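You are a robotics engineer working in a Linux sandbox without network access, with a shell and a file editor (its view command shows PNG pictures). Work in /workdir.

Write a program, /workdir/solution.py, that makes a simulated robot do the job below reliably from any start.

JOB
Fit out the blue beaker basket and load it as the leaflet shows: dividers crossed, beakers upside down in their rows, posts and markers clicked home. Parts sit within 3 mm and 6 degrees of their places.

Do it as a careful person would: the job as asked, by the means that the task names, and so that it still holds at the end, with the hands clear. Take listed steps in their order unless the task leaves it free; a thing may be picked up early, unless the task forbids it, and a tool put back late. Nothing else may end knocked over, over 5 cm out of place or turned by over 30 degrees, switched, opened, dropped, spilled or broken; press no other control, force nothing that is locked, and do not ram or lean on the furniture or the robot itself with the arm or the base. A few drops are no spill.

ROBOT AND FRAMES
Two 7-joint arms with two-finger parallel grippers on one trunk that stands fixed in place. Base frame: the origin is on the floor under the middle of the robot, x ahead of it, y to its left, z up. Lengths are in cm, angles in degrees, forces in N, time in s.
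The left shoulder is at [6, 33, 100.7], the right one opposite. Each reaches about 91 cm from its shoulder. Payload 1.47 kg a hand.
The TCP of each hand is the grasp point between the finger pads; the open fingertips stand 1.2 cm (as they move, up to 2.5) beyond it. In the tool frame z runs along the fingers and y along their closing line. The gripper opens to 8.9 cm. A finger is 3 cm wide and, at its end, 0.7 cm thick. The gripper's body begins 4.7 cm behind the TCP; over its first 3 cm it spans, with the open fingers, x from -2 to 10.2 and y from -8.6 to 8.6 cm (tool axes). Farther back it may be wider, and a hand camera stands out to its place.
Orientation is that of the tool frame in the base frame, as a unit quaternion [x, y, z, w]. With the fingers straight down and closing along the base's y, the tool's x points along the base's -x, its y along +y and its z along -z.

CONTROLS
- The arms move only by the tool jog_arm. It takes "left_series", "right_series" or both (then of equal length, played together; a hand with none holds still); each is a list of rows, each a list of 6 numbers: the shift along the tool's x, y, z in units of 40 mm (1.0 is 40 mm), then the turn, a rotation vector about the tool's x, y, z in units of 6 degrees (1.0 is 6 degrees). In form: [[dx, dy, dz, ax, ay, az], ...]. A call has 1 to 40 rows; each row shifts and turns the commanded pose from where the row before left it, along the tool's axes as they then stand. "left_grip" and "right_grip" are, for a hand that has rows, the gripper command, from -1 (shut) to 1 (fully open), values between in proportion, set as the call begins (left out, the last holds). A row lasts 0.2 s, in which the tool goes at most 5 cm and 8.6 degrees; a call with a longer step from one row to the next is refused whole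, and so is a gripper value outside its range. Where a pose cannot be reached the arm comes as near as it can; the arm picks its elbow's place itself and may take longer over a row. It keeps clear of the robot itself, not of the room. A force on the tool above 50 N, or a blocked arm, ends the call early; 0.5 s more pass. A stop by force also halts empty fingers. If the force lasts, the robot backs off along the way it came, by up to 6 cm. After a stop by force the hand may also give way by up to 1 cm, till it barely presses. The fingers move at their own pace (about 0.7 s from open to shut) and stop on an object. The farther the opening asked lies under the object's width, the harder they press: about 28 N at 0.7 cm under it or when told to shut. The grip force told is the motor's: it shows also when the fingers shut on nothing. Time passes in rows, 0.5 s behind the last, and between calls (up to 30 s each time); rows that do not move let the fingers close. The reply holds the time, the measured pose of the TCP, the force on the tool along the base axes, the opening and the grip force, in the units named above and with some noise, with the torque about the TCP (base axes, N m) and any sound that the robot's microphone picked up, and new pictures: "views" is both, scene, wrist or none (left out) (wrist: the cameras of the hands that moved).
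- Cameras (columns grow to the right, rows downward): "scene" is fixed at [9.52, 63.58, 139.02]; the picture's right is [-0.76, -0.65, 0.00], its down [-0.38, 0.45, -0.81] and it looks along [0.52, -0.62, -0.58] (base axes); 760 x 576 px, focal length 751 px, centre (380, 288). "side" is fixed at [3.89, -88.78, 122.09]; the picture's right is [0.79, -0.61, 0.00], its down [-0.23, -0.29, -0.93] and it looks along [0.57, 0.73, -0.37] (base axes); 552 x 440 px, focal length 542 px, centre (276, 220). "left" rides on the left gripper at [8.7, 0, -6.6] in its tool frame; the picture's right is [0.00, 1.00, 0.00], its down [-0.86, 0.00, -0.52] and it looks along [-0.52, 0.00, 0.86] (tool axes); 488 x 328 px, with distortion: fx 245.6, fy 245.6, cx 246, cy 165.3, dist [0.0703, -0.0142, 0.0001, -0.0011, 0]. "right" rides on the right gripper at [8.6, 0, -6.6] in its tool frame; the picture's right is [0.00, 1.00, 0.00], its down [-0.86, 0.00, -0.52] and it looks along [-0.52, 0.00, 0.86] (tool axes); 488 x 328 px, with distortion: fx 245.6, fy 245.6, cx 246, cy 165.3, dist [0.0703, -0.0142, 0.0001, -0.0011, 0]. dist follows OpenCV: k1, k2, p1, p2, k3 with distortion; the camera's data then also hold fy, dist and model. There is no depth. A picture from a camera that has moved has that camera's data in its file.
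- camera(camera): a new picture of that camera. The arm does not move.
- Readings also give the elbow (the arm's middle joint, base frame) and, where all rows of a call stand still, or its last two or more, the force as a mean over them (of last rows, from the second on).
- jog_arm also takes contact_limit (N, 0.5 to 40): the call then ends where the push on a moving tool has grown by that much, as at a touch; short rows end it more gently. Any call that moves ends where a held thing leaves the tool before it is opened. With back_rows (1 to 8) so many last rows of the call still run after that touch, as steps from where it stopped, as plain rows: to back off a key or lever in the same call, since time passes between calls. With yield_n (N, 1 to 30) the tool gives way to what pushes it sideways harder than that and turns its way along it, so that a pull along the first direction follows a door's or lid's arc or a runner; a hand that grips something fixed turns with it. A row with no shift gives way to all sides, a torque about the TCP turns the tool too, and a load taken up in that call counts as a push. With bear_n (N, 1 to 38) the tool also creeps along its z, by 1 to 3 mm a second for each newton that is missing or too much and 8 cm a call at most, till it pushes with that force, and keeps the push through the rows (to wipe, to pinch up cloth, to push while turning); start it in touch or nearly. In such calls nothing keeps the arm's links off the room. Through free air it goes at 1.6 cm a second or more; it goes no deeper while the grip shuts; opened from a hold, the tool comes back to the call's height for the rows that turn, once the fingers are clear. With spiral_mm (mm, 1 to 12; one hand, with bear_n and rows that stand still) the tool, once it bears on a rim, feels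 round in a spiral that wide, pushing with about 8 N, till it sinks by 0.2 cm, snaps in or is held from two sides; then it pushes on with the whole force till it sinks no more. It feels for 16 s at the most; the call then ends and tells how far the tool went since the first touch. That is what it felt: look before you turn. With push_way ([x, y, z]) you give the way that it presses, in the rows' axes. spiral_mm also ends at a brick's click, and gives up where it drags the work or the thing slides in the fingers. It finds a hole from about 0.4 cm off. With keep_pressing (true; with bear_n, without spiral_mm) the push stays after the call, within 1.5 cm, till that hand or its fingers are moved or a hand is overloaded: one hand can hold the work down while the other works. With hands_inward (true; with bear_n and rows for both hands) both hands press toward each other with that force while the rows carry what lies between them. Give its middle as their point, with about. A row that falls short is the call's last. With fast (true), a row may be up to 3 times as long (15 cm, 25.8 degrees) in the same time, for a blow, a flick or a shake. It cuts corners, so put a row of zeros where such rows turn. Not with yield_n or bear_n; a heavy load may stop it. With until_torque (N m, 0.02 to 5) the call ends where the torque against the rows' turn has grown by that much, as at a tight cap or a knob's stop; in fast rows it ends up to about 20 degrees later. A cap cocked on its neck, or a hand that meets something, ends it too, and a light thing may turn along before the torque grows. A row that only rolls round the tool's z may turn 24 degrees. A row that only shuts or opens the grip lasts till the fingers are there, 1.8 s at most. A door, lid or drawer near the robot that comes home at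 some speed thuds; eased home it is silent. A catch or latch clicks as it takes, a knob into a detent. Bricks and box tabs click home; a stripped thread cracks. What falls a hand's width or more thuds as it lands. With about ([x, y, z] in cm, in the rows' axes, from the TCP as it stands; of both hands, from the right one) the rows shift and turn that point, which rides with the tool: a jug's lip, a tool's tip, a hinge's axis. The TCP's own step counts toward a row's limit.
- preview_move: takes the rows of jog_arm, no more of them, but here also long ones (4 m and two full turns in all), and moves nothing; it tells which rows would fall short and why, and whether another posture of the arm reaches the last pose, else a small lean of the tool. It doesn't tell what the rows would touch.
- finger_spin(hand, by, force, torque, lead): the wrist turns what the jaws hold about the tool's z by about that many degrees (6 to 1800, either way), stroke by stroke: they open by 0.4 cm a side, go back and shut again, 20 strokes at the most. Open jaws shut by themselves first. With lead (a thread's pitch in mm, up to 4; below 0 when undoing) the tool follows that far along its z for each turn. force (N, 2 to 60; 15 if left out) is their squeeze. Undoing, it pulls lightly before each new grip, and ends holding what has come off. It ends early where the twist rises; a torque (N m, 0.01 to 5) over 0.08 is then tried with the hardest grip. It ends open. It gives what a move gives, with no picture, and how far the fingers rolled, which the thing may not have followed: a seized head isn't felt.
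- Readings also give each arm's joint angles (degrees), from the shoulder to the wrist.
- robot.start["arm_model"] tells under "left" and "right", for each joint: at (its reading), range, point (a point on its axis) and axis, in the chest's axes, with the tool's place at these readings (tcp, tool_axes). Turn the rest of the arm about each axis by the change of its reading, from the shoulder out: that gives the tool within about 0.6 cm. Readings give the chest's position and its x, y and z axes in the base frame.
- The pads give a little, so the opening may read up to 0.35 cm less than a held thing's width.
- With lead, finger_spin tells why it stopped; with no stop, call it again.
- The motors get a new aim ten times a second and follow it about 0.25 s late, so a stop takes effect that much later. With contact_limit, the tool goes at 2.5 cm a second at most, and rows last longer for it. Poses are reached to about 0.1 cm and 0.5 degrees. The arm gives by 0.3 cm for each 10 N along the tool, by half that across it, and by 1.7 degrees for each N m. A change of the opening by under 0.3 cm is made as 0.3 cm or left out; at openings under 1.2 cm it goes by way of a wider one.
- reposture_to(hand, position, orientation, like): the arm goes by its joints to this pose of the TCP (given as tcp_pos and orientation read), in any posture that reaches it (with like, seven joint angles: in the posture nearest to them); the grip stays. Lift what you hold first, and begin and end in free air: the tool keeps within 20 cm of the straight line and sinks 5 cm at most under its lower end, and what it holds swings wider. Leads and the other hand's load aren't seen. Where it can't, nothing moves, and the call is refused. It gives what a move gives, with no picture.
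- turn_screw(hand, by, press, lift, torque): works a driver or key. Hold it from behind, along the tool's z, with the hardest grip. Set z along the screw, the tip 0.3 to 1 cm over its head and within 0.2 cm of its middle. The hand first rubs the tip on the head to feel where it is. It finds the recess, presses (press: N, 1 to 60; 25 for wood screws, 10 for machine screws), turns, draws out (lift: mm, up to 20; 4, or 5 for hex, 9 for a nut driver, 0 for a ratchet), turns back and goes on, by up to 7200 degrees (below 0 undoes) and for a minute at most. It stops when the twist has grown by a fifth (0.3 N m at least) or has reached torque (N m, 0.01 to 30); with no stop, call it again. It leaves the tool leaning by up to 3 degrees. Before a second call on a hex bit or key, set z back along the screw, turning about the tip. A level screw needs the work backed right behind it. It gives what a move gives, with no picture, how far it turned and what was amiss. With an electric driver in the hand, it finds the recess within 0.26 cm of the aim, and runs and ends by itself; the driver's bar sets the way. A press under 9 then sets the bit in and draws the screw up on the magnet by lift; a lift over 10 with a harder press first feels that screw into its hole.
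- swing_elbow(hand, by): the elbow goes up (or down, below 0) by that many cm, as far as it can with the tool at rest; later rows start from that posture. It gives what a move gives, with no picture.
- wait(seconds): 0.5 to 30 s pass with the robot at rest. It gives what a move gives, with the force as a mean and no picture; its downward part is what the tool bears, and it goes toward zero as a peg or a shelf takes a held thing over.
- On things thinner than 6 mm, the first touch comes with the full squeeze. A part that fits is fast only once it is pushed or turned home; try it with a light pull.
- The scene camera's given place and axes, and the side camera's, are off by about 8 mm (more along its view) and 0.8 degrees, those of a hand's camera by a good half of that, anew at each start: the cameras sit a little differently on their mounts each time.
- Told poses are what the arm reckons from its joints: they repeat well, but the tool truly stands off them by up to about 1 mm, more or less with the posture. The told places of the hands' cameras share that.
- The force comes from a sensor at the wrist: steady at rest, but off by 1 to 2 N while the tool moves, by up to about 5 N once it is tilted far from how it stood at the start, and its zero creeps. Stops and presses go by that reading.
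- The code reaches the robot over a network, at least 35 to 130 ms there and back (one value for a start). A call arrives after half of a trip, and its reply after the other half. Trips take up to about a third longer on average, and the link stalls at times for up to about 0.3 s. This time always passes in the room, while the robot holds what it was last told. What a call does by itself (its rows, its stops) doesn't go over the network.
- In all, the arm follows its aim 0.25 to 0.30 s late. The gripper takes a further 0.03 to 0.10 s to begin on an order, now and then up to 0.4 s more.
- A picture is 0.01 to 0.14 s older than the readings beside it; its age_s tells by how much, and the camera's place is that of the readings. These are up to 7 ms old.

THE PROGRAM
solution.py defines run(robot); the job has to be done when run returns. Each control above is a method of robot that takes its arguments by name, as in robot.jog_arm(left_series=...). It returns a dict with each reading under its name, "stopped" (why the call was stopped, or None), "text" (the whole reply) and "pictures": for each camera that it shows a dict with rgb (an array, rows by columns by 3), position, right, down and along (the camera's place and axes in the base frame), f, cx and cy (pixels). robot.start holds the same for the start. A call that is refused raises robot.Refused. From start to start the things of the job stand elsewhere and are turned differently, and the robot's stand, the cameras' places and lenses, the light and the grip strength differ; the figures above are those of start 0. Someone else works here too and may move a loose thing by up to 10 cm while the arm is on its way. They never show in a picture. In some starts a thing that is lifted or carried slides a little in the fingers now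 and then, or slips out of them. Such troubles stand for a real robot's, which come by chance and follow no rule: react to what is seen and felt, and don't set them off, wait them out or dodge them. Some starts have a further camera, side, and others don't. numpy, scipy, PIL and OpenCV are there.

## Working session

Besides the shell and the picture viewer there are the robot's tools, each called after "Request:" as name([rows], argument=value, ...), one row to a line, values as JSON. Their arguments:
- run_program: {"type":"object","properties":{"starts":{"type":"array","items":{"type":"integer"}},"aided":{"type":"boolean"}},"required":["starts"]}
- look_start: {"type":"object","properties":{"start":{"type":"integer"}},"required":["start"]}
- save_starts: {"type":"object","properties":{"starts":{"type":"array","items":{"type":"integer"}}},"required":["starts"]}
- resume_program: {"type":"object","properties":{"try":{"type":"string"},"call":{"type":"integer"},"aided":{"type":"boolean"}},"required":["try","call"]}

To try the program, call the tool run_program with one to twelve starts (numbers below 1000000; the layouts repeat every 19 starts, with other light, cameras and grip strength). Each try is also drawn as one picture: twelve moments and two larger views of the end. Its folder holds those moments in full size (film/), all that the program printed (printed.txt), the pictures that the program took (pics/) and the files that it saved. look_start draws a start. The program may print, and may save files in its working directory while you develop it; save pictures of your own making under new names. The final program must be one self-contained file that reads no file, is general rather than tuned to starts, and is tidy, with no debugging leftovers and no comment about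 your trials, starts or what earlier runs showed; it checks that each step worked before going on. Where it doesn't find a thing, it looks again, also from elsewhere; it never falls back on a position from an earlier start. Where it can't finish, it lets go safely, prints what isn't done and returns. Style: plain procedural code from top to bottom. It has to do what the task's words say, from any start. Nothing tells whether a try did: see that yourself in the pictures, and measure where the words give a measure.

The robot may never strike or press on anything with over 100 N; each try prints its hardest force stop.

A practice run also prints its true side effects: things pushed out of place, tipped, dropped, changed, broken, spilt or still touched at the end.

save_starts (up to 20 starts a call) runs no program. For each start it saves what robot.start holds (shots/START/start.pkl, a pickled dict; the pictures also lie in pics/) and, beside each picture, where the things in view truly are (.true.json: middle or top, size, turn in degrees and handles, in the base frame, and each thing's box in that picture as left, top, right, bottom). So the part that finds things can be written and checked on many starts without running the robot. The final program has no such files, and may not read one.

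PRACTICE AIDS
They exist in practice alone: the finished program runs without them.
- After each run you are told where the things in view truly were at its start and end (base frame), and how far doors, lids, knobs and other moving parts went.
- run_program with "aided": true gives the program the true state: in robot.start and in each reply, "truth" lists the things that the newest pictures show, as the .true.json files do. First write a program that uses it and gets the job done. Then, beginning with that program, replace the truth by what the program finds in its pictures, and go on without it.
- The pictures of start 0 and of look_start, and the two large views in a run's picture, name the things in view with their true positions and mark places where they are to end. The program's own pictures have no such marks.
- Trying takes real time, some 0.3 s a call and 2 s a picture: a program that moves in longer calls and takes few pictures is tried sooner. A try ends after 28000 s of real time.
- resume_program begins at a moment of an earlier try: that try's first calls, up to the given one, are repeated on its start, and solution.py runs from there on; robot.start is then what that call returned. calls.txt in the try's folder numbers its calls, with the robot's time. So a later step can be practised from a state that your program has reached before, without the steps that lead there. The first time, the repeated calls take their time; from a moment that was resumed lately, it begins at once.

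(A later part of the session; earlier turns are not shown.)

```bash
cd /workdir && cat src/f_look.py
```

```text
# ---------------------------------------------------------------- looking about

# Views of a hand's camera: the point that it faces, told from the basket's middle, its distance, yaw and pitch.
BASKET_VIEWS = {"right": ((0, 0, 36, -25, -10), (0, 0, 28, -15, 15), (0, 0, 33, -130, -5)),
                "left": ((0, 0, 36, 0, -10), (0, 0, 28, 10, 15), (0, 0, 33, 110, -5))}
TABLE_VIEWS = {"left": ((-2, 28, 40, 95, -10), (-8, 24, 40, 25, -10), (8, 24, 36, 25, 0)),
               "right": ((-4, -33, 36, -100, -5), (-5, -34, 36, -35, 0))}
OVERVIEWS = {"right": ((0, 0, 38, -25, -10), (0, 0, 36, -130, -5)), "left": ((0, 0, 38, 10, -10), (0, 0, 36, 110, -5))}


def look_about(job, views, swing=0, above=TALLEST):
    """Take pictures from some views, keeping above anything unknown that may stand on the table."""
    pictures = []
    blanket = new_thing("blanket", shift(z=job["level"]), [box((0, 150), (-150, 150), (-9, above))])
    job["things"].append(blanket)
    for hand in views:
        park(job, other(hand))
        for x, y, distance, yaw, pitch in views[hand]:
            go_and_face(job, hand, job["centre"] + (x, y, 0), distance, yaw + swing, pitch)
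            pictures.append(snap(job, hand))
    job["things"] = without(job["things"], blanket)
    return pictures


def look_around(job, point, distance, swing=0, above=TALLEST):
    """Take pictures of a point on the table from several sides."""
    x, y = point[:2] - job["centre"][:2]
    near, far = HANDS if point[1] > 0 else HANDS[::-1]
    side = 1 if near == "left" else -1
    views = {far: [(x, y, distance, -30 * side, 0)] if abs(point[1]) < 25 else [],
             near: [(x, y, distance, yaw * side, pitch) for yaw, pitch in ((-70, 0), (25, -15), (115, 0))]}
    return look_about(job, views, swing, above)


def measure_basket(job, pictures, guess):
    """Calibrate the hand cameras on the basket. Gives its pose, or None if the pictures don't agree on one."""
    balance_colours(job, guess, pictures)
    for picture in pictures:
        develop(job, picture)
    if not all(seat_camera(job, hand, [p for p in pictures if p["camera"] == hand]) for hand in HANDS):
        return None
    sightings = []
    for picture in pictures:
        develop(job, picture)
        basket = new_thing("basket", guess)
        match = fit(basket, [picture], [], (1, 1, 1, 1, 1, 2), (6, 4, 3, 2, 2)) if sightings else 0
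        pose, match = (basket["pose"], match) if match > 0.75 else basket_in(picture, guess)
        if match > 0.7:
            sightings.append((picture, pose))
            guess = pose
    if len(sightings) < 5:
        return None
    pose, mismatch = calibrate(job, sightings)
    for picture in pictures:
        develop(job, picture)
    return pose if mismatch < 5 else None


def stands_upright(marker, pictures, things):
    """Whether the pictures bear out that a marker stands on its open end. If not, it needs a closer look."""
    trial, views = dict(marker), showing(marker, pictures, things, 30)
    if len(views) > 1:
        settle(trial, views, things)
    return len(views) > 1 and lean(trial["pose"]) < 6


def survey(job):
    """Find the basket, the scenery and the parts. Tells whether the basket was found."""
    pictures = [new_picture(job, camera, shot) for camera, shot in job["robot"].start["pictures"].items()]
    for attempt in range(4):
        guess = rough_basket(pictures)
        job["centre"], job["level"] = guess[:3, 3], guess[2, 3]
        table = shift(*job["centre"]) @ shift(-24, 44, 0)
        job["things"] = [new_thing("wall", table), new_thing("leaflet", table @ shift(25, -57, 0))]
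        if attempt == 0:
            park(job, "left", 50)
            park(job, "right", 300)
        pictures = look_about(job, BASKET_VIEWS, 15 * attempt)
        pose = measure_basket(job, pictures, guess)
        if pose is not None:
            job["basket"] = new_thing("basket", pose)
            job["centre"], job["level"] = pose[:3, 3].copy(), pose[2, 3]
            pictures += look_about(job, TABLE_VIEWS)
            job["things"] = [job["basket"]] + find_scenery(job["basket"], pictures)
            job["table"] = job["things"][1]
            for kind in PARTS:
                search_upright(job, kind, pictures, missing(job, kind), 0.3)
            groups = [[thing for thing in loose(job) if family(thing["kind"]) == name] for name in STANDS]
            job["things"] += [stand_under(group) for group in groups if len(group) > 1]
            for marker in [thing for thing in loose(job) if thing["kind"] in MARKERS]:
                if not stands_upright(marker, pictures, without(job["things"], marker)):
                    forget(job, marker)
            find_all_fallen(job, PARTS, pictures, 200)
            return True
        pictures = pictures[-2:] + [snap(job, "scene")]
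    return False


def loose(job, kind=None):
    """The known parts that aren't in their places yet."""
    fitted = [place["thing"] for place in job["places"]]
    return [thing for thing in without(job["things"], *fitted) if thing["kind"] in ((kind,) if kind else PARTS)]


def missing(job, kind):
    """How many parts of a kind have not been found."""
    return sum(place["kind"] == kind for place in job["places"]) - sum(thing["kind"] == kind for thing in job["things"])


def vacate(job, thing):
    for place in job["places"]:
        if place["thing"] is thing:
            place["thing"] = None


def forget(job, thing):
    vacate(job, thing)
    job["things"] = without(job["things"], thing)
    job["last seen"][thing["kind"]] = position(thing)


def goal_of(job, place):
    return job["basket"]["pose"] @ place["pose"]


def misplacement(job, thing, place):
    """How far a part's middle is from its place, and by how much it is turned out of it."""
    goal = goal_of(job, place)
    angles = [apart(goal[:3, 2], thing["pose"][:3, 2])]
    if thing["kind"] in DIVIDERS:
        angles.append(90 - abs(90 - apart(goal[:3, 0], thing["pose"][:3, 0])))
    return np.linalg.norm(position(thing) - apply(goal, middle(thing))), max(angles)


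def set_basket(job, pose):
    """The basket has a new pose, and so has all that is in it."""
    move = pose @ inverse(job["basket"]["pose"])
    for thing in [job["basket"]] + [place["thing"] for place in job["places"] if place["thing"] is not None]:
        thing["pose"] = move @ thing["pose"]


def follow_basket(job, pictures):
    """Bring the basket's pose up to date from some pictures. Tells whether they show it about where it was."""
    others = without(job["things"], job["basket"])
    basket = dict(job["basket"])
    match = fit(basket, pictures, others, (0.5, 0.5, 0, 0, 0, 1), (6, 4, 2, 2))
    rim = quality(new_thing("basket", basket["pose"], basket["shape"][GRID_BARS:]), pictures, others)
    if match + rim < 0.8 or rim < 0.4:
        return False
    set_basket(job, basket["pose"])
    return True


def find_basket_again(job, pictures):
    """Look for the basket within a hand's length of where it was. Tells whether it was found."""
    if not follow_basket(job, pictures):
        pose = best_pose(BASKET_BLOCK, around(job["basket"]["pose"], 14, 1.0, range(-40, 41, 5)), pictures, [], 0.9)
        model = new_thing("basket", pose)
        poses = around(pose, 2.5, 0.25, range(-4, 5, 2))
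        tries = [new_thing("basket", pose) for pose in peaks(poses, evidence(model, poses, pictures, [], 0.2), 0.9, 6)]
        marks = [fit(basket, pictures, [], (1, 1, 0, 0, 0, 2), (4, 3, 2, 2)) for basket in tries]
        if marks:
            set_basket(job, tries[np.argmax(marks)]["pose"])
    return follow_basket(job, pictures)


def check_known(job, pictures):
    """Measure anew the parts that a knock can move, and forget those that are no longer where they were."""
    movable = loose(job) + [place["thing"] for place in job["places"] if place["thing"] and place["kind"] in BEAKERS]
    for thing in movable:
        others, trial = without(job["things"], thing), dict(thing)
        if len(showing(thing, pictures, others, 12)) > 1:
            spread = (0.4, 0.4, 0.03, 0, 0, 1.0) if "fallen" not in thing else (0.3, 0.3, 0.2, 2, 2, 2)
            if fit(trial, pictures, others, spread, (6, 4, 2, 2)) * body_likeness(trial, pictures, others) < 0.3:
                forget(job, thing)
            else:
                thing["pose"] = trial["pose"]


def check_beakers(job):
    """A beaker fills a place if it stands well within the limits there. Once the work has gone on to the posts,
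    it keeps the place unless it has left them."""
    gone_on = any(place["tries"] for place in job["places"] if place["kind"] == "post")
    for place in job["places"]:
        if place["kind"] in BEAKERS:
            limit = 0.3 if gone_on and place["thing"] else 0.2 if place["tries"] < 3 else 0.26
            place["thing"] = next((thing for thing in job["things"] if thing["kind"] == place["kind"]
                                   and np.all(np.less(misplacement(job, thing, place), (limit, 4)))), None)


def find_fallen(job, kind, pictures, radius):
    """Search some pictures for a fallen part, and make sure of it from close by. Tells whether it was found."""
    tried = []
    for mark, thing in search_fallen(job, kind, pictures, job["last seen"].get(kind, job["centre"]), radius):
        spot = position(thing)
        if mark > 0.15 and len(tried) < 2 and all(np.linalg.norm(spot - earlier) > 6 for earlier in tried):
            tried.append(spot)
            top = apply(thing["pose"], part_skin(kind))[:, 2].max() - job["level"]
            distance = {"divider": 30, "marker": 17}.get(family(kind), 23) + spot[2] - job["level"]
            close = look_around(job, spot, distance, 45, top + 1)
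            views = close + showing(thing, pictures, job["things"], 12)[:3]
            size = HEIGHT[kind] + (10 if kind in DIVIDERS else 2)
            for mark, found in search_fallen(job, kind, views, spot, size)[:1]:
                if mark > 0.37:
                    settle(found, close, job["things"])
                    rest_on_table(job, found, close)
                    standing = kind not in DIVIDERS and lean(found["pose"]) < 6
                    found["pose"] = shift(*position(found) - middle(found)) if standing else found["pose"]
                    job["things"].append({**found, "fallen": True})
                    return True
    return False


def find_all_fallen(job, kinds, pictures, radius):
    for kind in kinds:
        while missing(job, kind) and find_fallen(job, kind, pictures, radius):
            pass


def look_again(job, near, swing=0):
    """Things aren't where they were: look for them near a point, and then all over the table. What was lost first
    is looked for first, since it may lie on top of other parts."""
    kinds = sorted(PARTS, key=lambda kind: not missing(job, kind))
    pictures = look_about(job, OVERVIEWS, swing, 16)
    find_basket_again(job, pictures)
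    pictures = look_around(job, near, 36, swing, 16) + pictures
    for radius in (22, 200):
        if radius > 100:
            pictures += look_about(job, TABLE_VIEWS, swing, 16)
        check_known(job, pictures)
        for kind in PARTS:
            if missing(job, kind) and kind not in MARKERS:
                search_upright(job, kind, pictures, missing(job, kind), 0.5, 3)
        find_all_fallen(job, kinds, pictures, radius)
        if not any(missing(job, kind) for kind in PARTS):
            break
    check_beakers(job)
```

```bash
cd /workdir && sed -n 519,600p solution.py; for f in dev/mk.sh dev/res.sh dev/tq.sh dev/tr.sh dev/ed.py dev/lg.py; do echo "== $f"; cat $f; done
```

```text
def travel(job, hand, goal):
    """Take the hand to a pose by a clear way: above everything if it is empty, and low if it carries something,
    except for a divider, which can slide far down in the fingers. Tells what went wrong, or None."""
    start, points, things = job["aim"][hand], load_points(job, hand), obstacles(job, hand)
    far = np.linalg.norm(goal[:3, 3] - start[:3, 3]) > 3
    first, last = (way_out(job, hand, pose, points, things) if far else pose for pose in (start, goal))
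    floors = [min(first[2, 3], last[2, 3])]
    if job["held"][hand] is None:
        hanging = max(pose[2, 3] - apply(pose, points)[:, 2].min() for pose in (start, goal))
        floors.insert(0, max(floors[0], job["level"] + TALLEST + hanging))
    elif job["held"][hand]["kind"] in DIVIDERS:
        floors.insert(0, max(first[2, 3], last[2, 3]))
    for floor in floors:
        for across in itertools.islice(routes(job, hand, first, last, points, things, floor), 0, 9, 3):
            if in_reach(job, hand, [first, *across, last, goal]):
                legs = zip(([first], across[:1], across[1:], [last], [goal]),
                           (start, first, across[0], across[-1], last))
                return follow(job, hand, [leg for leg, before in legs if not np.allclose(leg[-1], before, atol=0.01)])
    return NO_WAY


def park_pose(job, hand, roll):
    side = 1 if hand == "left" else -1
    place = job["shoulder"][hand] + (27, 14 * side, 4)
    return shift(*place) @ pointing(np.degrees(np.arctan2(14 * side, 27)) + roll, 0)


def strayed(job, hand):
    """Whether an arm has left its plain posture, elbow up."""
    return abs(job["readings"][hand + "_joint angles"][2]) > 40


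def park(job, hand, roll=None):
    """Draw a hand back to its own side. If its arm has strayed or is to have another roll, put that right."""
    present = float(np.clip(present_roll(job, hand), 35, 325))
    goal = park_pose(job, hand, present)
    stuck = np.linalg.norm(goal[:3, 3] - tool(job, hand)[:3, 3]) > 3 and travel(job, hand, goal)
    if not stuck and (roll or strayed(job, hand)):
        roll = roll or present
        goal = park_pose(job, hand, roll)
        like = [-27, -35, 0, 135, 0, 80, roll - 180 if hand == "left" else 180 - roll]
        try:
            note(job, job["robot"].reposture_to(hand=hand, position=goal[:3, 3].tolist(), like=like,
                                                orientation=Rotation.from_matrix(goal[:3, :3]).as_quat().tolist()))
            job["aim"][hand] = tool(job, hand)
        except job["robot"].Refused:
            pass


def other(hand):
    return HANDS[1 - HANDS.index(hand)]


def go_and_face(job, hand, point, distance, yaw, pitch=0.0):
    """Aim the hand's camera at a point from about that direction. Tells whether it got there."""
    poses, costs = [], []
    for d_yaw, d_pitch, scale in itertools.product(range(-60, 61, 15), range(-20, 31, 10), (1.0, 0.85, 1.2)):
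        pose = pointing(yaw + d_yaw, pitch + d_pitch)
        camera = pose @ job["mount"][hand]
        sight = camera[:3, 2] - 0.08 * camera[:3, 1]
        poses.append(shift(*(np.asarray(point) - scale * distance * sight - camera[:3, 3])) @ pose)
        costs.append((d_yaw / 30) ** 2 + (d_pitch / 15) ** 2 + 4 * abs(scale - 1))
    costs = costs + arm_cost(job, hand, poses)
    order = [k for k in np.argsort(costs) if np.isfinite(costs[k])]
    points = load_points(job, hand)
    clear = (k for k in order if clearances([poses[k]], points, obstacles(job, hand))[0] > 2.0)
    return any(travel(job, hand, poses[k]) is None for k in itertools.islice(clear, 6))


# ---------------------------------------------------------------- pictures

# Pictures are balanced so that the table has this colour. A kind's colours are a box in the space of
# log(red / green), log(blue / green) and log(brightness).
TABLE_RGB = (150.0, 170.0, 155.0)
COLOURS = {
    "basket": ((-1.0, 0.25, 3.0), (-0.2, 0.9, 5.2)),
    "red beaker": ((0.42, -0.25, 3.3), (2.0, 0.15, 5.2)),
    "white beaker": ((-0.06, -0.12, 4.8), (0.12, 0.03, 6.0)),
    "steel beaker": ((-0.2, -0.12, 3.7), (0.3, 0.25, 5.5)),
    "white divider": ((-0.05, -0.45, 4.25), (0.14, 0.03, 6.0)),
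    "yellow divider": ((0.07, -2.2, 3.8), (0.24, -0.55, 5.4)),
    "post": ((-0.1, -0.1, 3.0), (0.08, 0.1, 4.3)),
== dev/mk.sh
#!/bin/bash
# mk.sh [stage dict] [most dict] [seed] [limit] [resume (run, call)]
cd /workdir; cat src/*.py dev/rec.py > solution.py
echo "_STAGE = ${1:-dict()}; _MOST = ${2:-dict()}; _SEED = ${3:-0}; _LIMIT = ${4:-2300}; _RESUME = ${5:-None}" >> solution.py
python -c "import ast;ast.parse(open('solution.py').read())" && python -m pyflakes solution.py 2>/dev/null; wc -l solution.py
== dev/res.sh
#!/bin/bash
# res.sh run call until
cd /workdir; dev/mk.sh "${4:-dict()}" "${5:-dict()}" ${6:-0} 2300 "('$1',$2)"; cat dev/stop.py >> solution.py; echo "_UNTIL=('$3',)" >> solution.py
== dev/tq.sh
#!/bin/bash
/workdir/dev/tr.sh "$@" | sed 's/! preview_move.*hand would fall short.*(row [0-9]*: /PV /; s/; short by.*//' | awk '{k=$3 $4 $5 $6 $7 $8 $9; if($3=="PV" && k==p) next; p=k; print}' | grep -v " known \|  *pics\? " | cut -c1-170
== dev/tr.sh
#!/bin/bash
# tr.sh run [from [to]] : compact trace
sed 's/  */ /g; s/\[ /[/g; s/ \]/]/g; s/look_before_placing/lbp/g; s/follow_basket //; s/\b0\.\([0-9]\)/.\1/g' /workdir/runs/$1/trace.txt | awk -v a=${2:-0} -v b=${3:-99999} '{n=substr($1,2)+0; if(n>=a && n<=b) print}' | cut -c1-200
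== dev/ed.py
def sub(f, a, b, n=1):
    f={'a':'src/a_head.py','b':'src/b_move.py','c':'src/c_see.py','d':'src/d_find.py','e':'src/e_plan.py','f':'src/f_look.py','g':'src/g_work.py','r':'dev/rec.py'}.get(f,f)
    s=open(f).read(); assert s.count(a)==n, (f, a, s.count(a)); open(f,'w').write(s.replace(a,b))
def between(f, a, b, new):
    f={'a':'src/a_head.py','b':'src/b_move.py','c':'src/c_see.py','d':'src/d_find.py','e':'src/e_plan.py','f':'src/f_look.py','g':'src/g_work.py','r':'dev/rec.py'}.get(f,f)
    s=open(f).read(); assert s.count(a)==1, (f,a,s.count(a)); i=s.index(a); j=s.index(b,i+1) if b else len(s); open(f,'w').write(s[:i]+new+s[j:])
== dev/lg.py
import sys,pickle,glob,numpy as np
d=glob.glob('/workdir/runs/%s*'%sys.argv[1])[0]
s,l,sn=pickle.load(open(d+'/log.pkl','rb'))
for i in eval(sys.argv[2]):
    n,k,r=l[i-1]
    h='left' if 'left_series' in k or k.get('hand')=='left' or k.get('camera')=='left' else 'right'
    rows=k.get(h+'_series')
    print(i,n,h[0],len(rows) if rows else '',np.round(rows[0],2).tolist() if rows else '',r.get('clock'),r.get(h+'_tcp_pos'),r.get(h+'_width'),r.get(h+'_grasp_force'),r.get(h+'_ft_force'),(r['stopped'] or '')[:60],r.get('heard',''))
```

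```bash
cd /workdir && cp solution.py old/solution_final2.py && cp -r src old/src_final2 && cat dev/chk.py; head -2 /tmp/e030.txt; cat dev/rec.py; cat dev/stop.py
```

```text
import sys, re, numpy as np
from scipy.optimize import least_squares
# each line: start | basket x y yaw | 4 dividers (Y/W x y yaw) | 9 beakers (r,w,s) x y | posts x y
def rot(a): a=np.radians(a); return np.array([[np.cos(a),-np.sin(a)],[np.sin(a),np.cos(a)]])
for line in open(sys.argv[1]):
    if not line.strip(): continue
    s,b,d,k,p=[x.split() for x in line.split('|')]
    b=np.array(b,float); k=np.array(k,float).reshape(9,2); p=np.array(p,float).reshape(-1,2)
    D=[(d[i],np.array(d[i+1:i+3],float),float(d[i+3])) for i in range(0,16,4)]
    x0=np.r_[b[:2]+rot(b[2]+90)@[.35,0],b[2]+90]
    loc=lambda x,q:(q-x[:2])@rot(x[2])
    pairs=[(np.array([-.35,0]),b[:2],1)]+[(np.sign(loc(x0,q))*13.15,q,1) for q in p]
    goal=lambda c,q:np.array([0,4*np.sign(q[1])]) if c=='Y' else np.array([4*np.sign(q[0]),0])
    pairs+=[(goal(c,loc(x0,q)),q,.5) for c,q,_ in D]
    x=least_squares(lambda x:np.concatenate([w*(loc(x,q)-a) for a,q,w in pairs]+[[(x[2]-x0[2])*.1]]),x0).x
    K=loc(x,k); rows=np.repeat([8.05,0,-8.05],3); cols=np.round(K[:,1]/8.05)
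    assert all(sorted(cols[i:i+3])==[-1,0,1] for i in (0,3,6))
    ek=np.linalg.norm(K-np.c_[rows,cols*8.05],axis=1)
    ed=[np.linalg.norm(loc(x,q)-goal(c,loc(x,q))) for c,q,_ in D]
    ea=[abs((a-x[2]-(0 if c=='Y' else 90)+90)%180-90) for c,q,a in D]
    ep=[np.linalg.norm(loc(x,q)-np.sign(loc(x,q))*13.15) for q in p]
    print(s[0],'beakers max %.1f mm, dividers %.1f mm %.1f deg, posts %.1f mm'%(10*ek.max(),10*max(ed),max(ea),10*max(ep)))
134|56.9 -0.1 -90|Y 57.2 -4.1 0 W 53.2 -0.1 -90 Y 57.2 3.9 0 W 61.2 -0.1 -90|65.2 -0.1 65.4 7.8 65.3 -8.1 57.1 -8.2 57.3 8.0 57.2 -0.1 49.1 8.0 49.1 -8.1 49.1 -0.1|44.1 13.0 44.1 -13.3
135|57.2 4.9 -90|Y 57.6 1.0 0 W 53.6 4.9 -90 Y 57.6 8.9 0 W 61.6 5.0 -90|65.6 4.9 65.6 13.0 65.7 -3.1 57.6 -3.2 57.5 13.1 57.5 5.0 49.5 13.0 49.5 -3.1 49.6 4.9|70.8 -8.1 44.3 18.0


# ---- development wrapper
import pickle as _pickle, time as _time, sys as _sys, traceback as _tb
np.set_printoptions(suppress=True, linewidth=250, precision=2)
_LOG = []; _S = {'n': 0, 'job': None, 'truth': None, 'clock': 0, 'all': {}}; _SNAPS = []
_TR = open('trace.txt', 'w'); _print = print
def _t(*a): _print('[%d %.0fs]' % (_S['n'], _S['clock']), *a, file=_TR, flush=True)
def print(*a): _t('SAY', *a); _print(*a) if 'one' in a[0] or 'fitted' in a[0] or not _STAGE else None
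class _Rec:
    def __init__(self, robot):
        self._r = robot; self.start = robot.start; self.Refused = robot.Refused
    def __getattr__(self, name):
        fn = getattr(self._r, name)
        def call(**kw):
            try:
                r = fn(**kw)
            except self.Refused as e:
                _t('   REFUSED', name, e); raise
            _S['n'] += 1
            _S['clock'] = r.get('clock', _S['clock'])
            if r.get('pictures'): _S['truth'] = r.get('truth')
            _LOG.append((name, kw, {k: v for k, v in r.items() if k != 'pictures'}))
            odd = {k: v for k, v in r.items() if v is not None and not k.startswith(('left_', 'right_', 'chest', 'pictures', 'truth', 'text', 'right joints', 'left joints', 'clock', 'every row', 'stopped in', 'taken', 'stops so far'))}
            if 'as much as was asked' in str(odd.get('stopped')): odd.pop('stopped')
            if 'stopped' in odd: odd['stopped'] = odd['stopped'].split('hand): ')[-1].split('; the commanded')[0]
            if odd: _t('   !', name, {k: str(v)[:170] for k, v in odd.items()})
            if _time.time() - _S['w'] > _LIMIT: raise TimeoutError
            return r
        return call
def _wrap(name, after, before=None):
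    fn = globals()[name]
    def w(*a, **k):
        pre = before(*a, **k) if before else None
        r = fn(*a, **k); after(r, pre, _sys._getframe(1).f_code.co_name, *a, **k); return r
    globals()[name] = w
def _truths():
    seen = []
    for e in _SNAPS[:-9:-1]:
        seen += e['truth'] or []
        if e['who'] != 'look_about': break
    return seen
def _true(thing):
    k = {'basket': 'beaker basket', 'post': 'stacking post'}.get(thing['kind'], thing['kind'])
    c = [t for t in _truths() if t['name'] == k]
    if not c: return ''
    m = apply(thing['pose'], (-0.35, 0, 2.2) if k == 'beaker basket' else (0, 0, HEIGHT[thing['kind']] / 2))
    t = min(c, key=lambda t: np.linalg.norm(m - t['centre']))
    return 'T %s tilt %s/%.0f' % (m - t['centre'], t['tilt'], 180 - lean(thing['pose']) if 'beaker' in thing['kind'] else lean(thing['pose'])) if np.linalg.norm(m - t['centre']) < 3.5 or k != 'stacking post' else ''
def _fit(r, pre, who, thing, pictures, things, spread, reaches=None, frame=None):
    if who in ('basket_in', '<listcomp>', 'search_upright', 'find_scenery', 'search_fallen', 'measure_basket', 'seat_camera', 'look_before_placing', 'check_known', 'marker_mark'): _S['q'] = r; return
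    f = shift(*apply(pre, middle(thing))) if frame is None else frame
    _t('  fit', who, thing['kind'], 'q %.2f' % r, as_step(inverse(f) @ thing['pose'] @ inverse(pre) @ f), _true(thing))
_wrap('fit', _fit, lambda thing, *a, **k: thing['pose'])
_wrap('body_likeness', lambda r, p, who, thing, *a: _t('  known', thing['kind'], 'q %.2f b %.2f' % (_S['q'], r), position(thing).round(1), _true(thing)) if who == 'check_known' else None)
_wrap('quality', lambda r, p, who, *a: _t('  rim %.2f' % r) if who == 'follow_basket' and r < 0.55 else None)
_wrap('calibrate', lambda r, *a: _t('calibrate', r[0][:3, 3], round(heading(r[0]), 2), 'mismatch %.1f' % r[1]))
_wrap('search_upright', lambda r, p, who, job, kind, pics, n, *a: _t('upright', kind, n, *[t['pose'][:3, 3].round(1) for t in r]))
def _fallen(r, p, who, job, kind, pics, near, radius):
    _t('fallen', kind, 'pics', [p_['index'] for p_ in pics], 'near', near.round(1), radius)
    for m, t in r[:3]: _t('     %.2f' % m, position(t).round(1), t['pose'][:3, 2], _true(t))
_wrap('search_fallen', _fallen)
_wrap('slots_shown', lambda r, p, who, thing, *a: _t('  openings %.2f' % r, thing['pose'][:3, 2]))
_wrap('settle', lambda r, p, who, thing, *a: _t('  settled', position(thing), thing['pose'][:3, 2], _true(thing)))
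_wrap('forget', lambda r, p, who, job, thing: _t(' FORGET', who, thing['kind'], position(thing).round(1)))
def _desc(r):
    g = r['grip']['pose']; s = r['start'] @ g; e = r.get('end', r['start']) @ g
    return '%s %s tilt %d->%d yaw %d->%d w %.1f cost %.1f(%.1f) from %s to %s' % (r['thing']['kind'], r['hand'], 180 - lean(s), 180 - lean(e), round(heading(s)), round(heading(e)), r['grip']['width'], r['cost'], r['grip']['cost'], position(r['thing']).round(1), r['end'][:3, 3].round(1) if 'end' in r else 'relay')
def _glide(r, p, who, job, hand, poses, *a, **k):
    e = as_step(tool(job, hand) @ inverse(poses[-1])); e[:3] = tool(job, hand)[:3, 3] - poses[-1][:3, 3]
    if r or np.abs(e[:3]).max() > 0.35 or who in ('lead', 'click_home'):
        _t('  glide', who, hand[0], k.get('contact_limit', ''), 'STOP' if r else '', 'err', e[:3], 'F', force(job, hand), 'w', opening(job, hand))
_plain_glide = glide
def glide(job, hand, poses, step=3.0, **k):
    d = _S.get('drop')
    if d is not None and job['held'][hand] is not None and not k and step == 3.0:
        rows = rows_through(job['aim'][hand], poses, step, 7.0)
        if d < len(rows):
            if d > 0: jog(job, hand, rows[:d])
            w = opening(job, hand) + 1.5
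            jog(job, hand, rows[d:d + 2], **{hand + '_grip': min(1, 2 * w / FULL_OPEN - 1)})
            set_fingers(job, hand, 0)
            job['aim'][hand] = tool(job, hand); _S['drop'] = None
            _t('STAGED DROP', job['held'][hand]['kind'], position(job['held'][hand]).round(1))
            return 'the held thing left the tool'
        _S['drop'] -= len(rows)
    return _plain_glide(job, hand, poses, step, **k)
_wrap('glide', _glide)
for _n in ('seat_beaker', 'seat_divider', 'click_home'):
    _wrap(_n, lambda r, p, who, job, hand, goal, n: _t(' SEAT', r, 'off', job['held'][hand]['pose'][:3, 3] - goal[:3, 3], 'F', force(job, hand), job['heard'].replace('None', '').split()[-2:]))
_plain_click = click_home
def click_home(job, hand, goal, attempt):
    if attempt == 0 and _S['rng'].random() < _STAGE.get('weak', 0):
        w = opening(job, hand) - _S['rng'].uniform(0.22, 0.34)
        set_fingers(job, hand, w); _t('STAGED WEAK', w, opening(job, hand), job['readings'][hand + '_grasp_force'])
    return _plain_click(job, hand, goal, attempt)
_wrap('overhang', lambda r, *a: _t('  overhang %.2f' % r))
_wrap('travel', lambda r, p, who, job, hand, goal: _t('  travel', who, hand, r[-60:], goal[:3, 3]) if r else None)
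_wrap('go_and_face', lambda r, p, who, job, hand, *a: _t('  NO VIEW', hand, a) if not r else None)
_wrap('set_fingers', lambda r, p, who, job, hand, w: _t('  grip', hand[0], r, job['readings'][hand + '_grasp_force']) if w == 0 else None)
def _before_take(job, plan):
    _t('TAKE', _desc(plan)); k = plan['thing']['kind']; _S['drop'] = None
    n = _S['all'].get(family(k), 0)
    if _S['rng'].random() < _STAGE.get(family(k), 0) and n < _MOST.get(family(k), 2) and 'fallen' not in plan['thing']:
        _S['drop'] = int(_S['rng'].integers(0, 7 if k in MARKERS else 17)); _S['all'][family(k)] = n + 1
_wrap('take', lambda r, *a: _t(' TROUBLE take', r) if r else None, _before_take)
for _n in ('put', 'hand_over', 'set_down', 'press_home'):
    _wrap(_n, lambda r, p, who, *a, n=_n: _t(' TROUBLE' if r else ' done', n, r))
_wrap('plan_pass', lambda r, p, who, job, hand, thing, held, w, f, twice: _t(' PASS', twice, r and (round(r[0], 1), held[:3, 3], r[1]['pose'][:3, 3])) if who == '<genexpr>' else None)
def _snap(r, p, who, job, camera):
    _S['job'] = job; r['index'] = len(_SNAPS)
    _SNAPS.append({'n': _S['n'], 'who': who, 'camera': camera, 'truth': _S['truth'], 'picture': {k: (np.clip(v + .5, 0, 255).astype(np.uint8) if k == 'raw' else v) for k, v in r.items() if k not in ('rgb', 'own')},
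                   'width': {h: opening(job, h) for h in HANDS}, 'tools': {h: tool(job, h) for h in HANDS}, 'mount': dict(job['mount']), 'balance': dict(job['balance']),
                   'things': [(t['kind'], t['pose'], any(t is h for h in job['held'].values()), any(t is q['thing'] for q in job['places']), t.get('fallen')) for t in job['things'] if t['kind'] != 'blanket']})
    if who != 'look_about': _t('  pic', len(_SNAPS) - 1, camera, who)
_wrap('snap', _snap)
_wrap('look_about', lambda r, p, who, *a: _t('  pics', who, [q['index'] for q in r]))
def _judge():
    T = _truths(); B = [t for t in T if t['name'] == 'beaker basket']
    if not B: return
    B = shift(*B[0]['centre'][:2], B[0]['foot_top_z'][0]) @ turn('z', B[0]['yaw'] + 90) @ shift(0.35); out = []
    for p in places()[:17]:
        c = [t for t in T if t['name'] == p['kind'].replace('post', 'stacking post')]
        g = apply(B @ p['pose'], (0, 0, HEIGHT[p['kind']] / 2)); e = min([np.linalg.norm(g - t['centre']) for t in c] + [99])
        out.append('-' if e > 3 else '%d' % round(e * 10))
    _t('ERR mm', *out); _print('err mm', ''.join(o if len(o) == 1 else '(%s)' % o for o in out))
_JOBS = {}
def _keep(job, place):
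    slim = {k: v for k, v in job.items() if k not in ('robot', 'stances', 'readings')}
    shapes = [(t, t.pop('shape')) for t in job['things']]
    _JOBS[_S['n']] = _pickle.dumps(slim)
    for t, s in shapes: t['shape'] = s
    _t('WORK', place['kind'], place['tries'])
_wrap('work_on', lambda *a: None, _keep)
_plain_survey = survey
def survey(job):
    if not _RESUME: return _plain_survey(job)
    job.update(_pickle.loads(_S['old'][1][_RESUME[1]]))
    for t in job['things']: t['shape'] = SHAPES[t['kind']]
    return True
_run = run
def run(robot):
    t, _S['w'] = _time.process_time(), _time.time()
    rec = _Rec(robot)
    if _RESUME:
        _S['old'] = _pickle.load(open('/workdir/runs/%s/jobs.pkl' % _RESUME[0], 'rb')); _S['n'] = _RESUME[1]
        old_log = _pickle.load(open('/workdir/runs/%s/log.pkl' % _RESUME[0], 'rb'))[1][:_RESUME[1]]; _LOG.extend(old_log)
        rec.start = dict(_S['old'][0])
        for e in old_log: rec.start.update({k: v for k, v in e[2].items() if k != 'pictures'})
    _S['rng'] = np.random.default_rng(int(rec.start['pictures']['scene']['rgb'].sum()) + _SEED)
    try:
        _run(rec)
        _judge()
    except Exception:
        _t(_tb.format_exc()); _print("halted" if _tb.format_exc().endswith("TimeoutError\n") else _tb.format_exc()[-400:])
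    finally:
        _print('cpu', round(_time.process_time() - t), 'real', round(_time.time() - _S['w']), 'pics', len(_SNAPS))
        _pickle.dump((rec.start, _LOG, _SNAPS), open('log.pkl', 'wb'))
        _pickle.dump((rec.start, _JOBS), open('jobs.pkl', 'wb'))

_plain_work = work_on
def work_on(job, place):
    if family(place['kind']) in _UNTIL: raise TimeoutError
    return _plain_work(job, place)
```

```bash
cd /workdir && cat > /tmp/e035.txt <<'EOF'
163|66.9 -0.2 -91|Y 67.2 -4.1 -1 W 71.3 -0.2 -91 Y 67.3 3.8 -1 W 63.3 -0.1 -91|75.3 -8.3 75.3 -0.3 75.4 7.8 67.3 7.8 67.3 -0.1 67.0 -8.2 59.4 7.9 59.2 -8.1 59.2 -0.1|80.2 -13.5 54.2 13.1
164|62.2 -5.1 -90|Y 62.5 -9.1 0 W 66.5 -5.1 -90 Y 62.6 -1.1 0 W 58.5 -5.1 -90|70.5 -13.2 70.5 -5.1 70.6 2.9 62.5 -13.1 62.5 2.9 62.5 -5.1 54.5 3.0 54.3 -13.1 54.5 -5.0|49.4 8.1 49.3 -18.2
165|51.9 9.7 -90|Y 52.2 5.7 0 W 48.2 9.6 -90 Y 52.2 13.7 0 W 56.2 9.7 -90|60.3 1.7 60.2 9.6 60.1 17.8 52.2 1.6 52.1 17.7 52.1 9.6 44.1 17.7 44.2 1.6 44.2 9.7|65.4 -3.4 39.0 22.7
166|56.8 -0.3 -90|Y 57.1 -4.3 1 W 53.1 -0.3 -90 Y 57.1 3.7 0 W 61.1 -0.3 -90|65.3 -0.2 65.0 7.8 65.2 -8.2 57.1 -8.3 57.0 7.7 57.1 -0.4 49.0 7.8 49.1 -8.4 49.0 -0.4|43.8 12.7 44.1 -13.6
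167|51.5 4.9 -89|Y 51.8 1.0 1 W 47.8 4.9 -89 Y 51.7 8.9 1 W 55.8 5.0 -89|60.1 -2.9 59.9 5.2 59.6 13.2 51.9 -3.1 51.6 13.1 51.7 5.0 43.7 12.9 43.8 -3.2 43.7 5.0|65.2 -8.0 38.5 17.9
168|52.1 -10.6 -89|Y 52.4 -6.6 1 W 48.5 -10.6 -89 Y 52.5 -14.6 1 W 56.5 -10.5 -89|60.5 -10.5 60.4 -2.5 60.6 -18.4 52.6 -18.6 52.3 -2.4 52.4 -10.6 44.2 -2.5 44.5 -18.7 44.4 -10.7|65.7 -23.5 39.1 2.4
169|61.8 -5.1 -90|Y 62.2 -9.1 0 W 66.2 -5.1 -90 Y 62.2 -1.1 0 W 58.2 -5.1 -90|70.2 -5.1 70.3 3.0 70.3 -13.1 62.1 -13.1 62.1 2.9 62.2 -5.2 54.1 2.9 54.1 -13.2 54.1 -5.2|49.0 8.0 49.1 -18.3
171|61.9 -5.0 -89|Y 62.3 -9.0 1 W 66.2 -5.0 -89 Y 62.2 -1.0 0 W 58.2 -5.0 -89|70.3 -4.8 70.1 3.2 70.3 -12.8 62.4 -13.0 62.1 3.2 62.2 -4.8 54.0 3.2 54.2 -13.1 54.2 -5.0|75.2 8.3 48.9 8.1
172|56.6 0.1 -90|Y 56.9 -3.9 0 W 60.9 0.1 -90 Y 57.0 4.1 0 W 52.9 0.1 -90|65.0 0.2 65.0 8.2 65.0 -8.0 56.9 -7.9 56.9 8.2 56.9 0.0 48.9 8.2 49.0 -8.0 48.9 0.1|43.7 13.2 43.8 -13.1
173|56.6 4.9 -89|Y 57.0 0.9 1 W 52.9 4.8 -89 Y 56.9 8.9 1 W 60.9 4.9 -89|65.0 5.0 64.9 13.1 65.1 -3.0 57.1 -3.2 56.8 12.9 56.9 5.1 48.8 12.8 49.0 -3.2 48.9 4.8|70.2 -8.1 43.6 17.9
174|51.8 4.8 -90|Y 52.1 0.8 0 W 56.2 4.8 -90 Y 52.1 8.8 0 W 48.2 4.8 -90|60.2 -3.1 60.2 4.8 60.2 12.9 52.1 -3.2 52.1 12.9 52.2 4.8 44.0 13.0 44.0 -3.1 44.2 5.0|65.3 -8.4 39.0 18.0
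EOF
python dev/chk.py /tmp/e035.txt; python dev/ends.py 035; cat dev/ends.py; sed -n 1,400p src/d_find.py | grep -n "^def \|^[A-Z_]* =" ; ls dev/*.py | wc -l; ls runs | tail -40 | tr '\n' ' '; df -h /workdir | tail -1
```

```text
163 beakers max 1.4 mm, dividers 0.9 mm 0.3 deg, posts 0.4 mm
164 beakers max 1.4 mm, dividers 0.7 mm 0.2 deg, posts 0.2 mm
165 beakers max 1.3 mm, dividers 0.5 mm 0.3 deg, posts 0.5 mm
166 beakers max 1.4 mm, dividers 0.5 mm 0.6 deg, posts 0.3 mm
167 beakers max 2.0 mm, dividers 1.1 mm 0.1 deg, posts 0.2 mm
168 beakers max 1.5 mm, dividers 0.7 mm 0.2 deg, posts 0.7 mm
169 beakers max 1.3 mm, dividers 0.3 mm 0.2 deg, posts 0.2 mm
171 beakers max 2.2 mm, dividers 0.7 mm 0.6 deg, posts 0.6 mm
172 beakers max 1.1 mm, dividers 0.9 mm 0.2 deg, posts 0.3 mm
173 beakers max 2.1 mm, dividers 0.5 mm 0.3 deg, posts 0.2 mm
174 beakers max 2.1 mm, dividers 0.6 mm 0.1 deg, posts 0.4 mm
import sys,glob,cv2,numpy as np
# last front views (left camera overview) of each run of a batch
ims=[]
for d in sorted(glob.glob('/workdir/runs/%s_*'%sys.argv[1])):
    fs=sorted(glob.glob(d+'/pics/*left*.png'))
    e=cv2.imread(fs[-2])[::-1,::-1]; e=cv2.resize(e,None,fx=1.3,fy=1.3,interpolation=cv2.INTER_CUBIC)
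    e=np.clip(255*(e/255.)**.75,0,255).astype(np.uint8)
    cv2.putText(e,d.split('_')[-1],(5,20),0,.7,(0,255,255),2); ims.append(e)
c=3
while len(ims)%c: ims.append(np.zeros_like(ims[0]))
cv2.imwrite('/workdir/v/a.png',np.vstack([np.hstack(ims[k:k+c]) for k in range(0,len(ims),c)]))
6:REST = {"divider": 0.6, "beaker": 0.4, "post": 0.6, "marker": 0.2}
7:STANDS = {"divider": "rack", "beaker": "tray", "post": "holder"}
8:VOXEL = 0.6
9:BASKET_BLOCK = new_thing("basket", None, [box((-WALL_OUT, WALL_OUT), (-WALL_OUT, WALL_OUT), (0, WALL_TOP))])
12:def rough_basket(pictures):
18:def basket_in(picture, guess):
27:def balance_colours(job, basket, pictures):
36:def seat_camera(job, hand, pictures):
53:def calibrate(job, sightings):
73:def find_scenery(basket, pictures):
84:def on_table(job, step, rise):
91:def stand_under(parts):
99:def body_likeness(thing, pictures, things, image="rgb"):
108:def search_upright(job, kind, pictures, count, least, witnesses=0):
140:def rate_pixels(job, kind, picture):
161:def rate_space(job, pictures, near, radius):
179:def jostle(poses, centre, count, distance, angle, chance):
185:def best_of_each_spot(poses, centre, scores, each, count):
196:def search_fallen(job, kind, pictures, near, radius):
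234:def slots_shown(divider, pictures, things):
248:def hole_shown(marker, picture, things):
260:def marker_mark(marker, pose, pictures, things):
270:def settle(thing, pictures, things):
287:def rest_on_table(job, thing, pictures):
295:def showing(thing, pictures, things, least):
94
030_start138 030_start139 030_start140 030_start141 030_start142 030_start143 030_start144 030_start145 031_start146 031_start147 031_start148 031_start149 031_start150 031_start151 031_start152 032_start139 032_start143 033_start143 034_start153 034_start154 034_start155 034_start156 034_start157 034_start158 034_start159 034_start160 034_start161 034_start162 035_start163 035_start164 035_start165 035_start166 035_start167 035_start168 035_start169 035_start170 035_start171 035_start172 035_start173 035_start174 /dev/vda        252G   13G   70G  15% /
```

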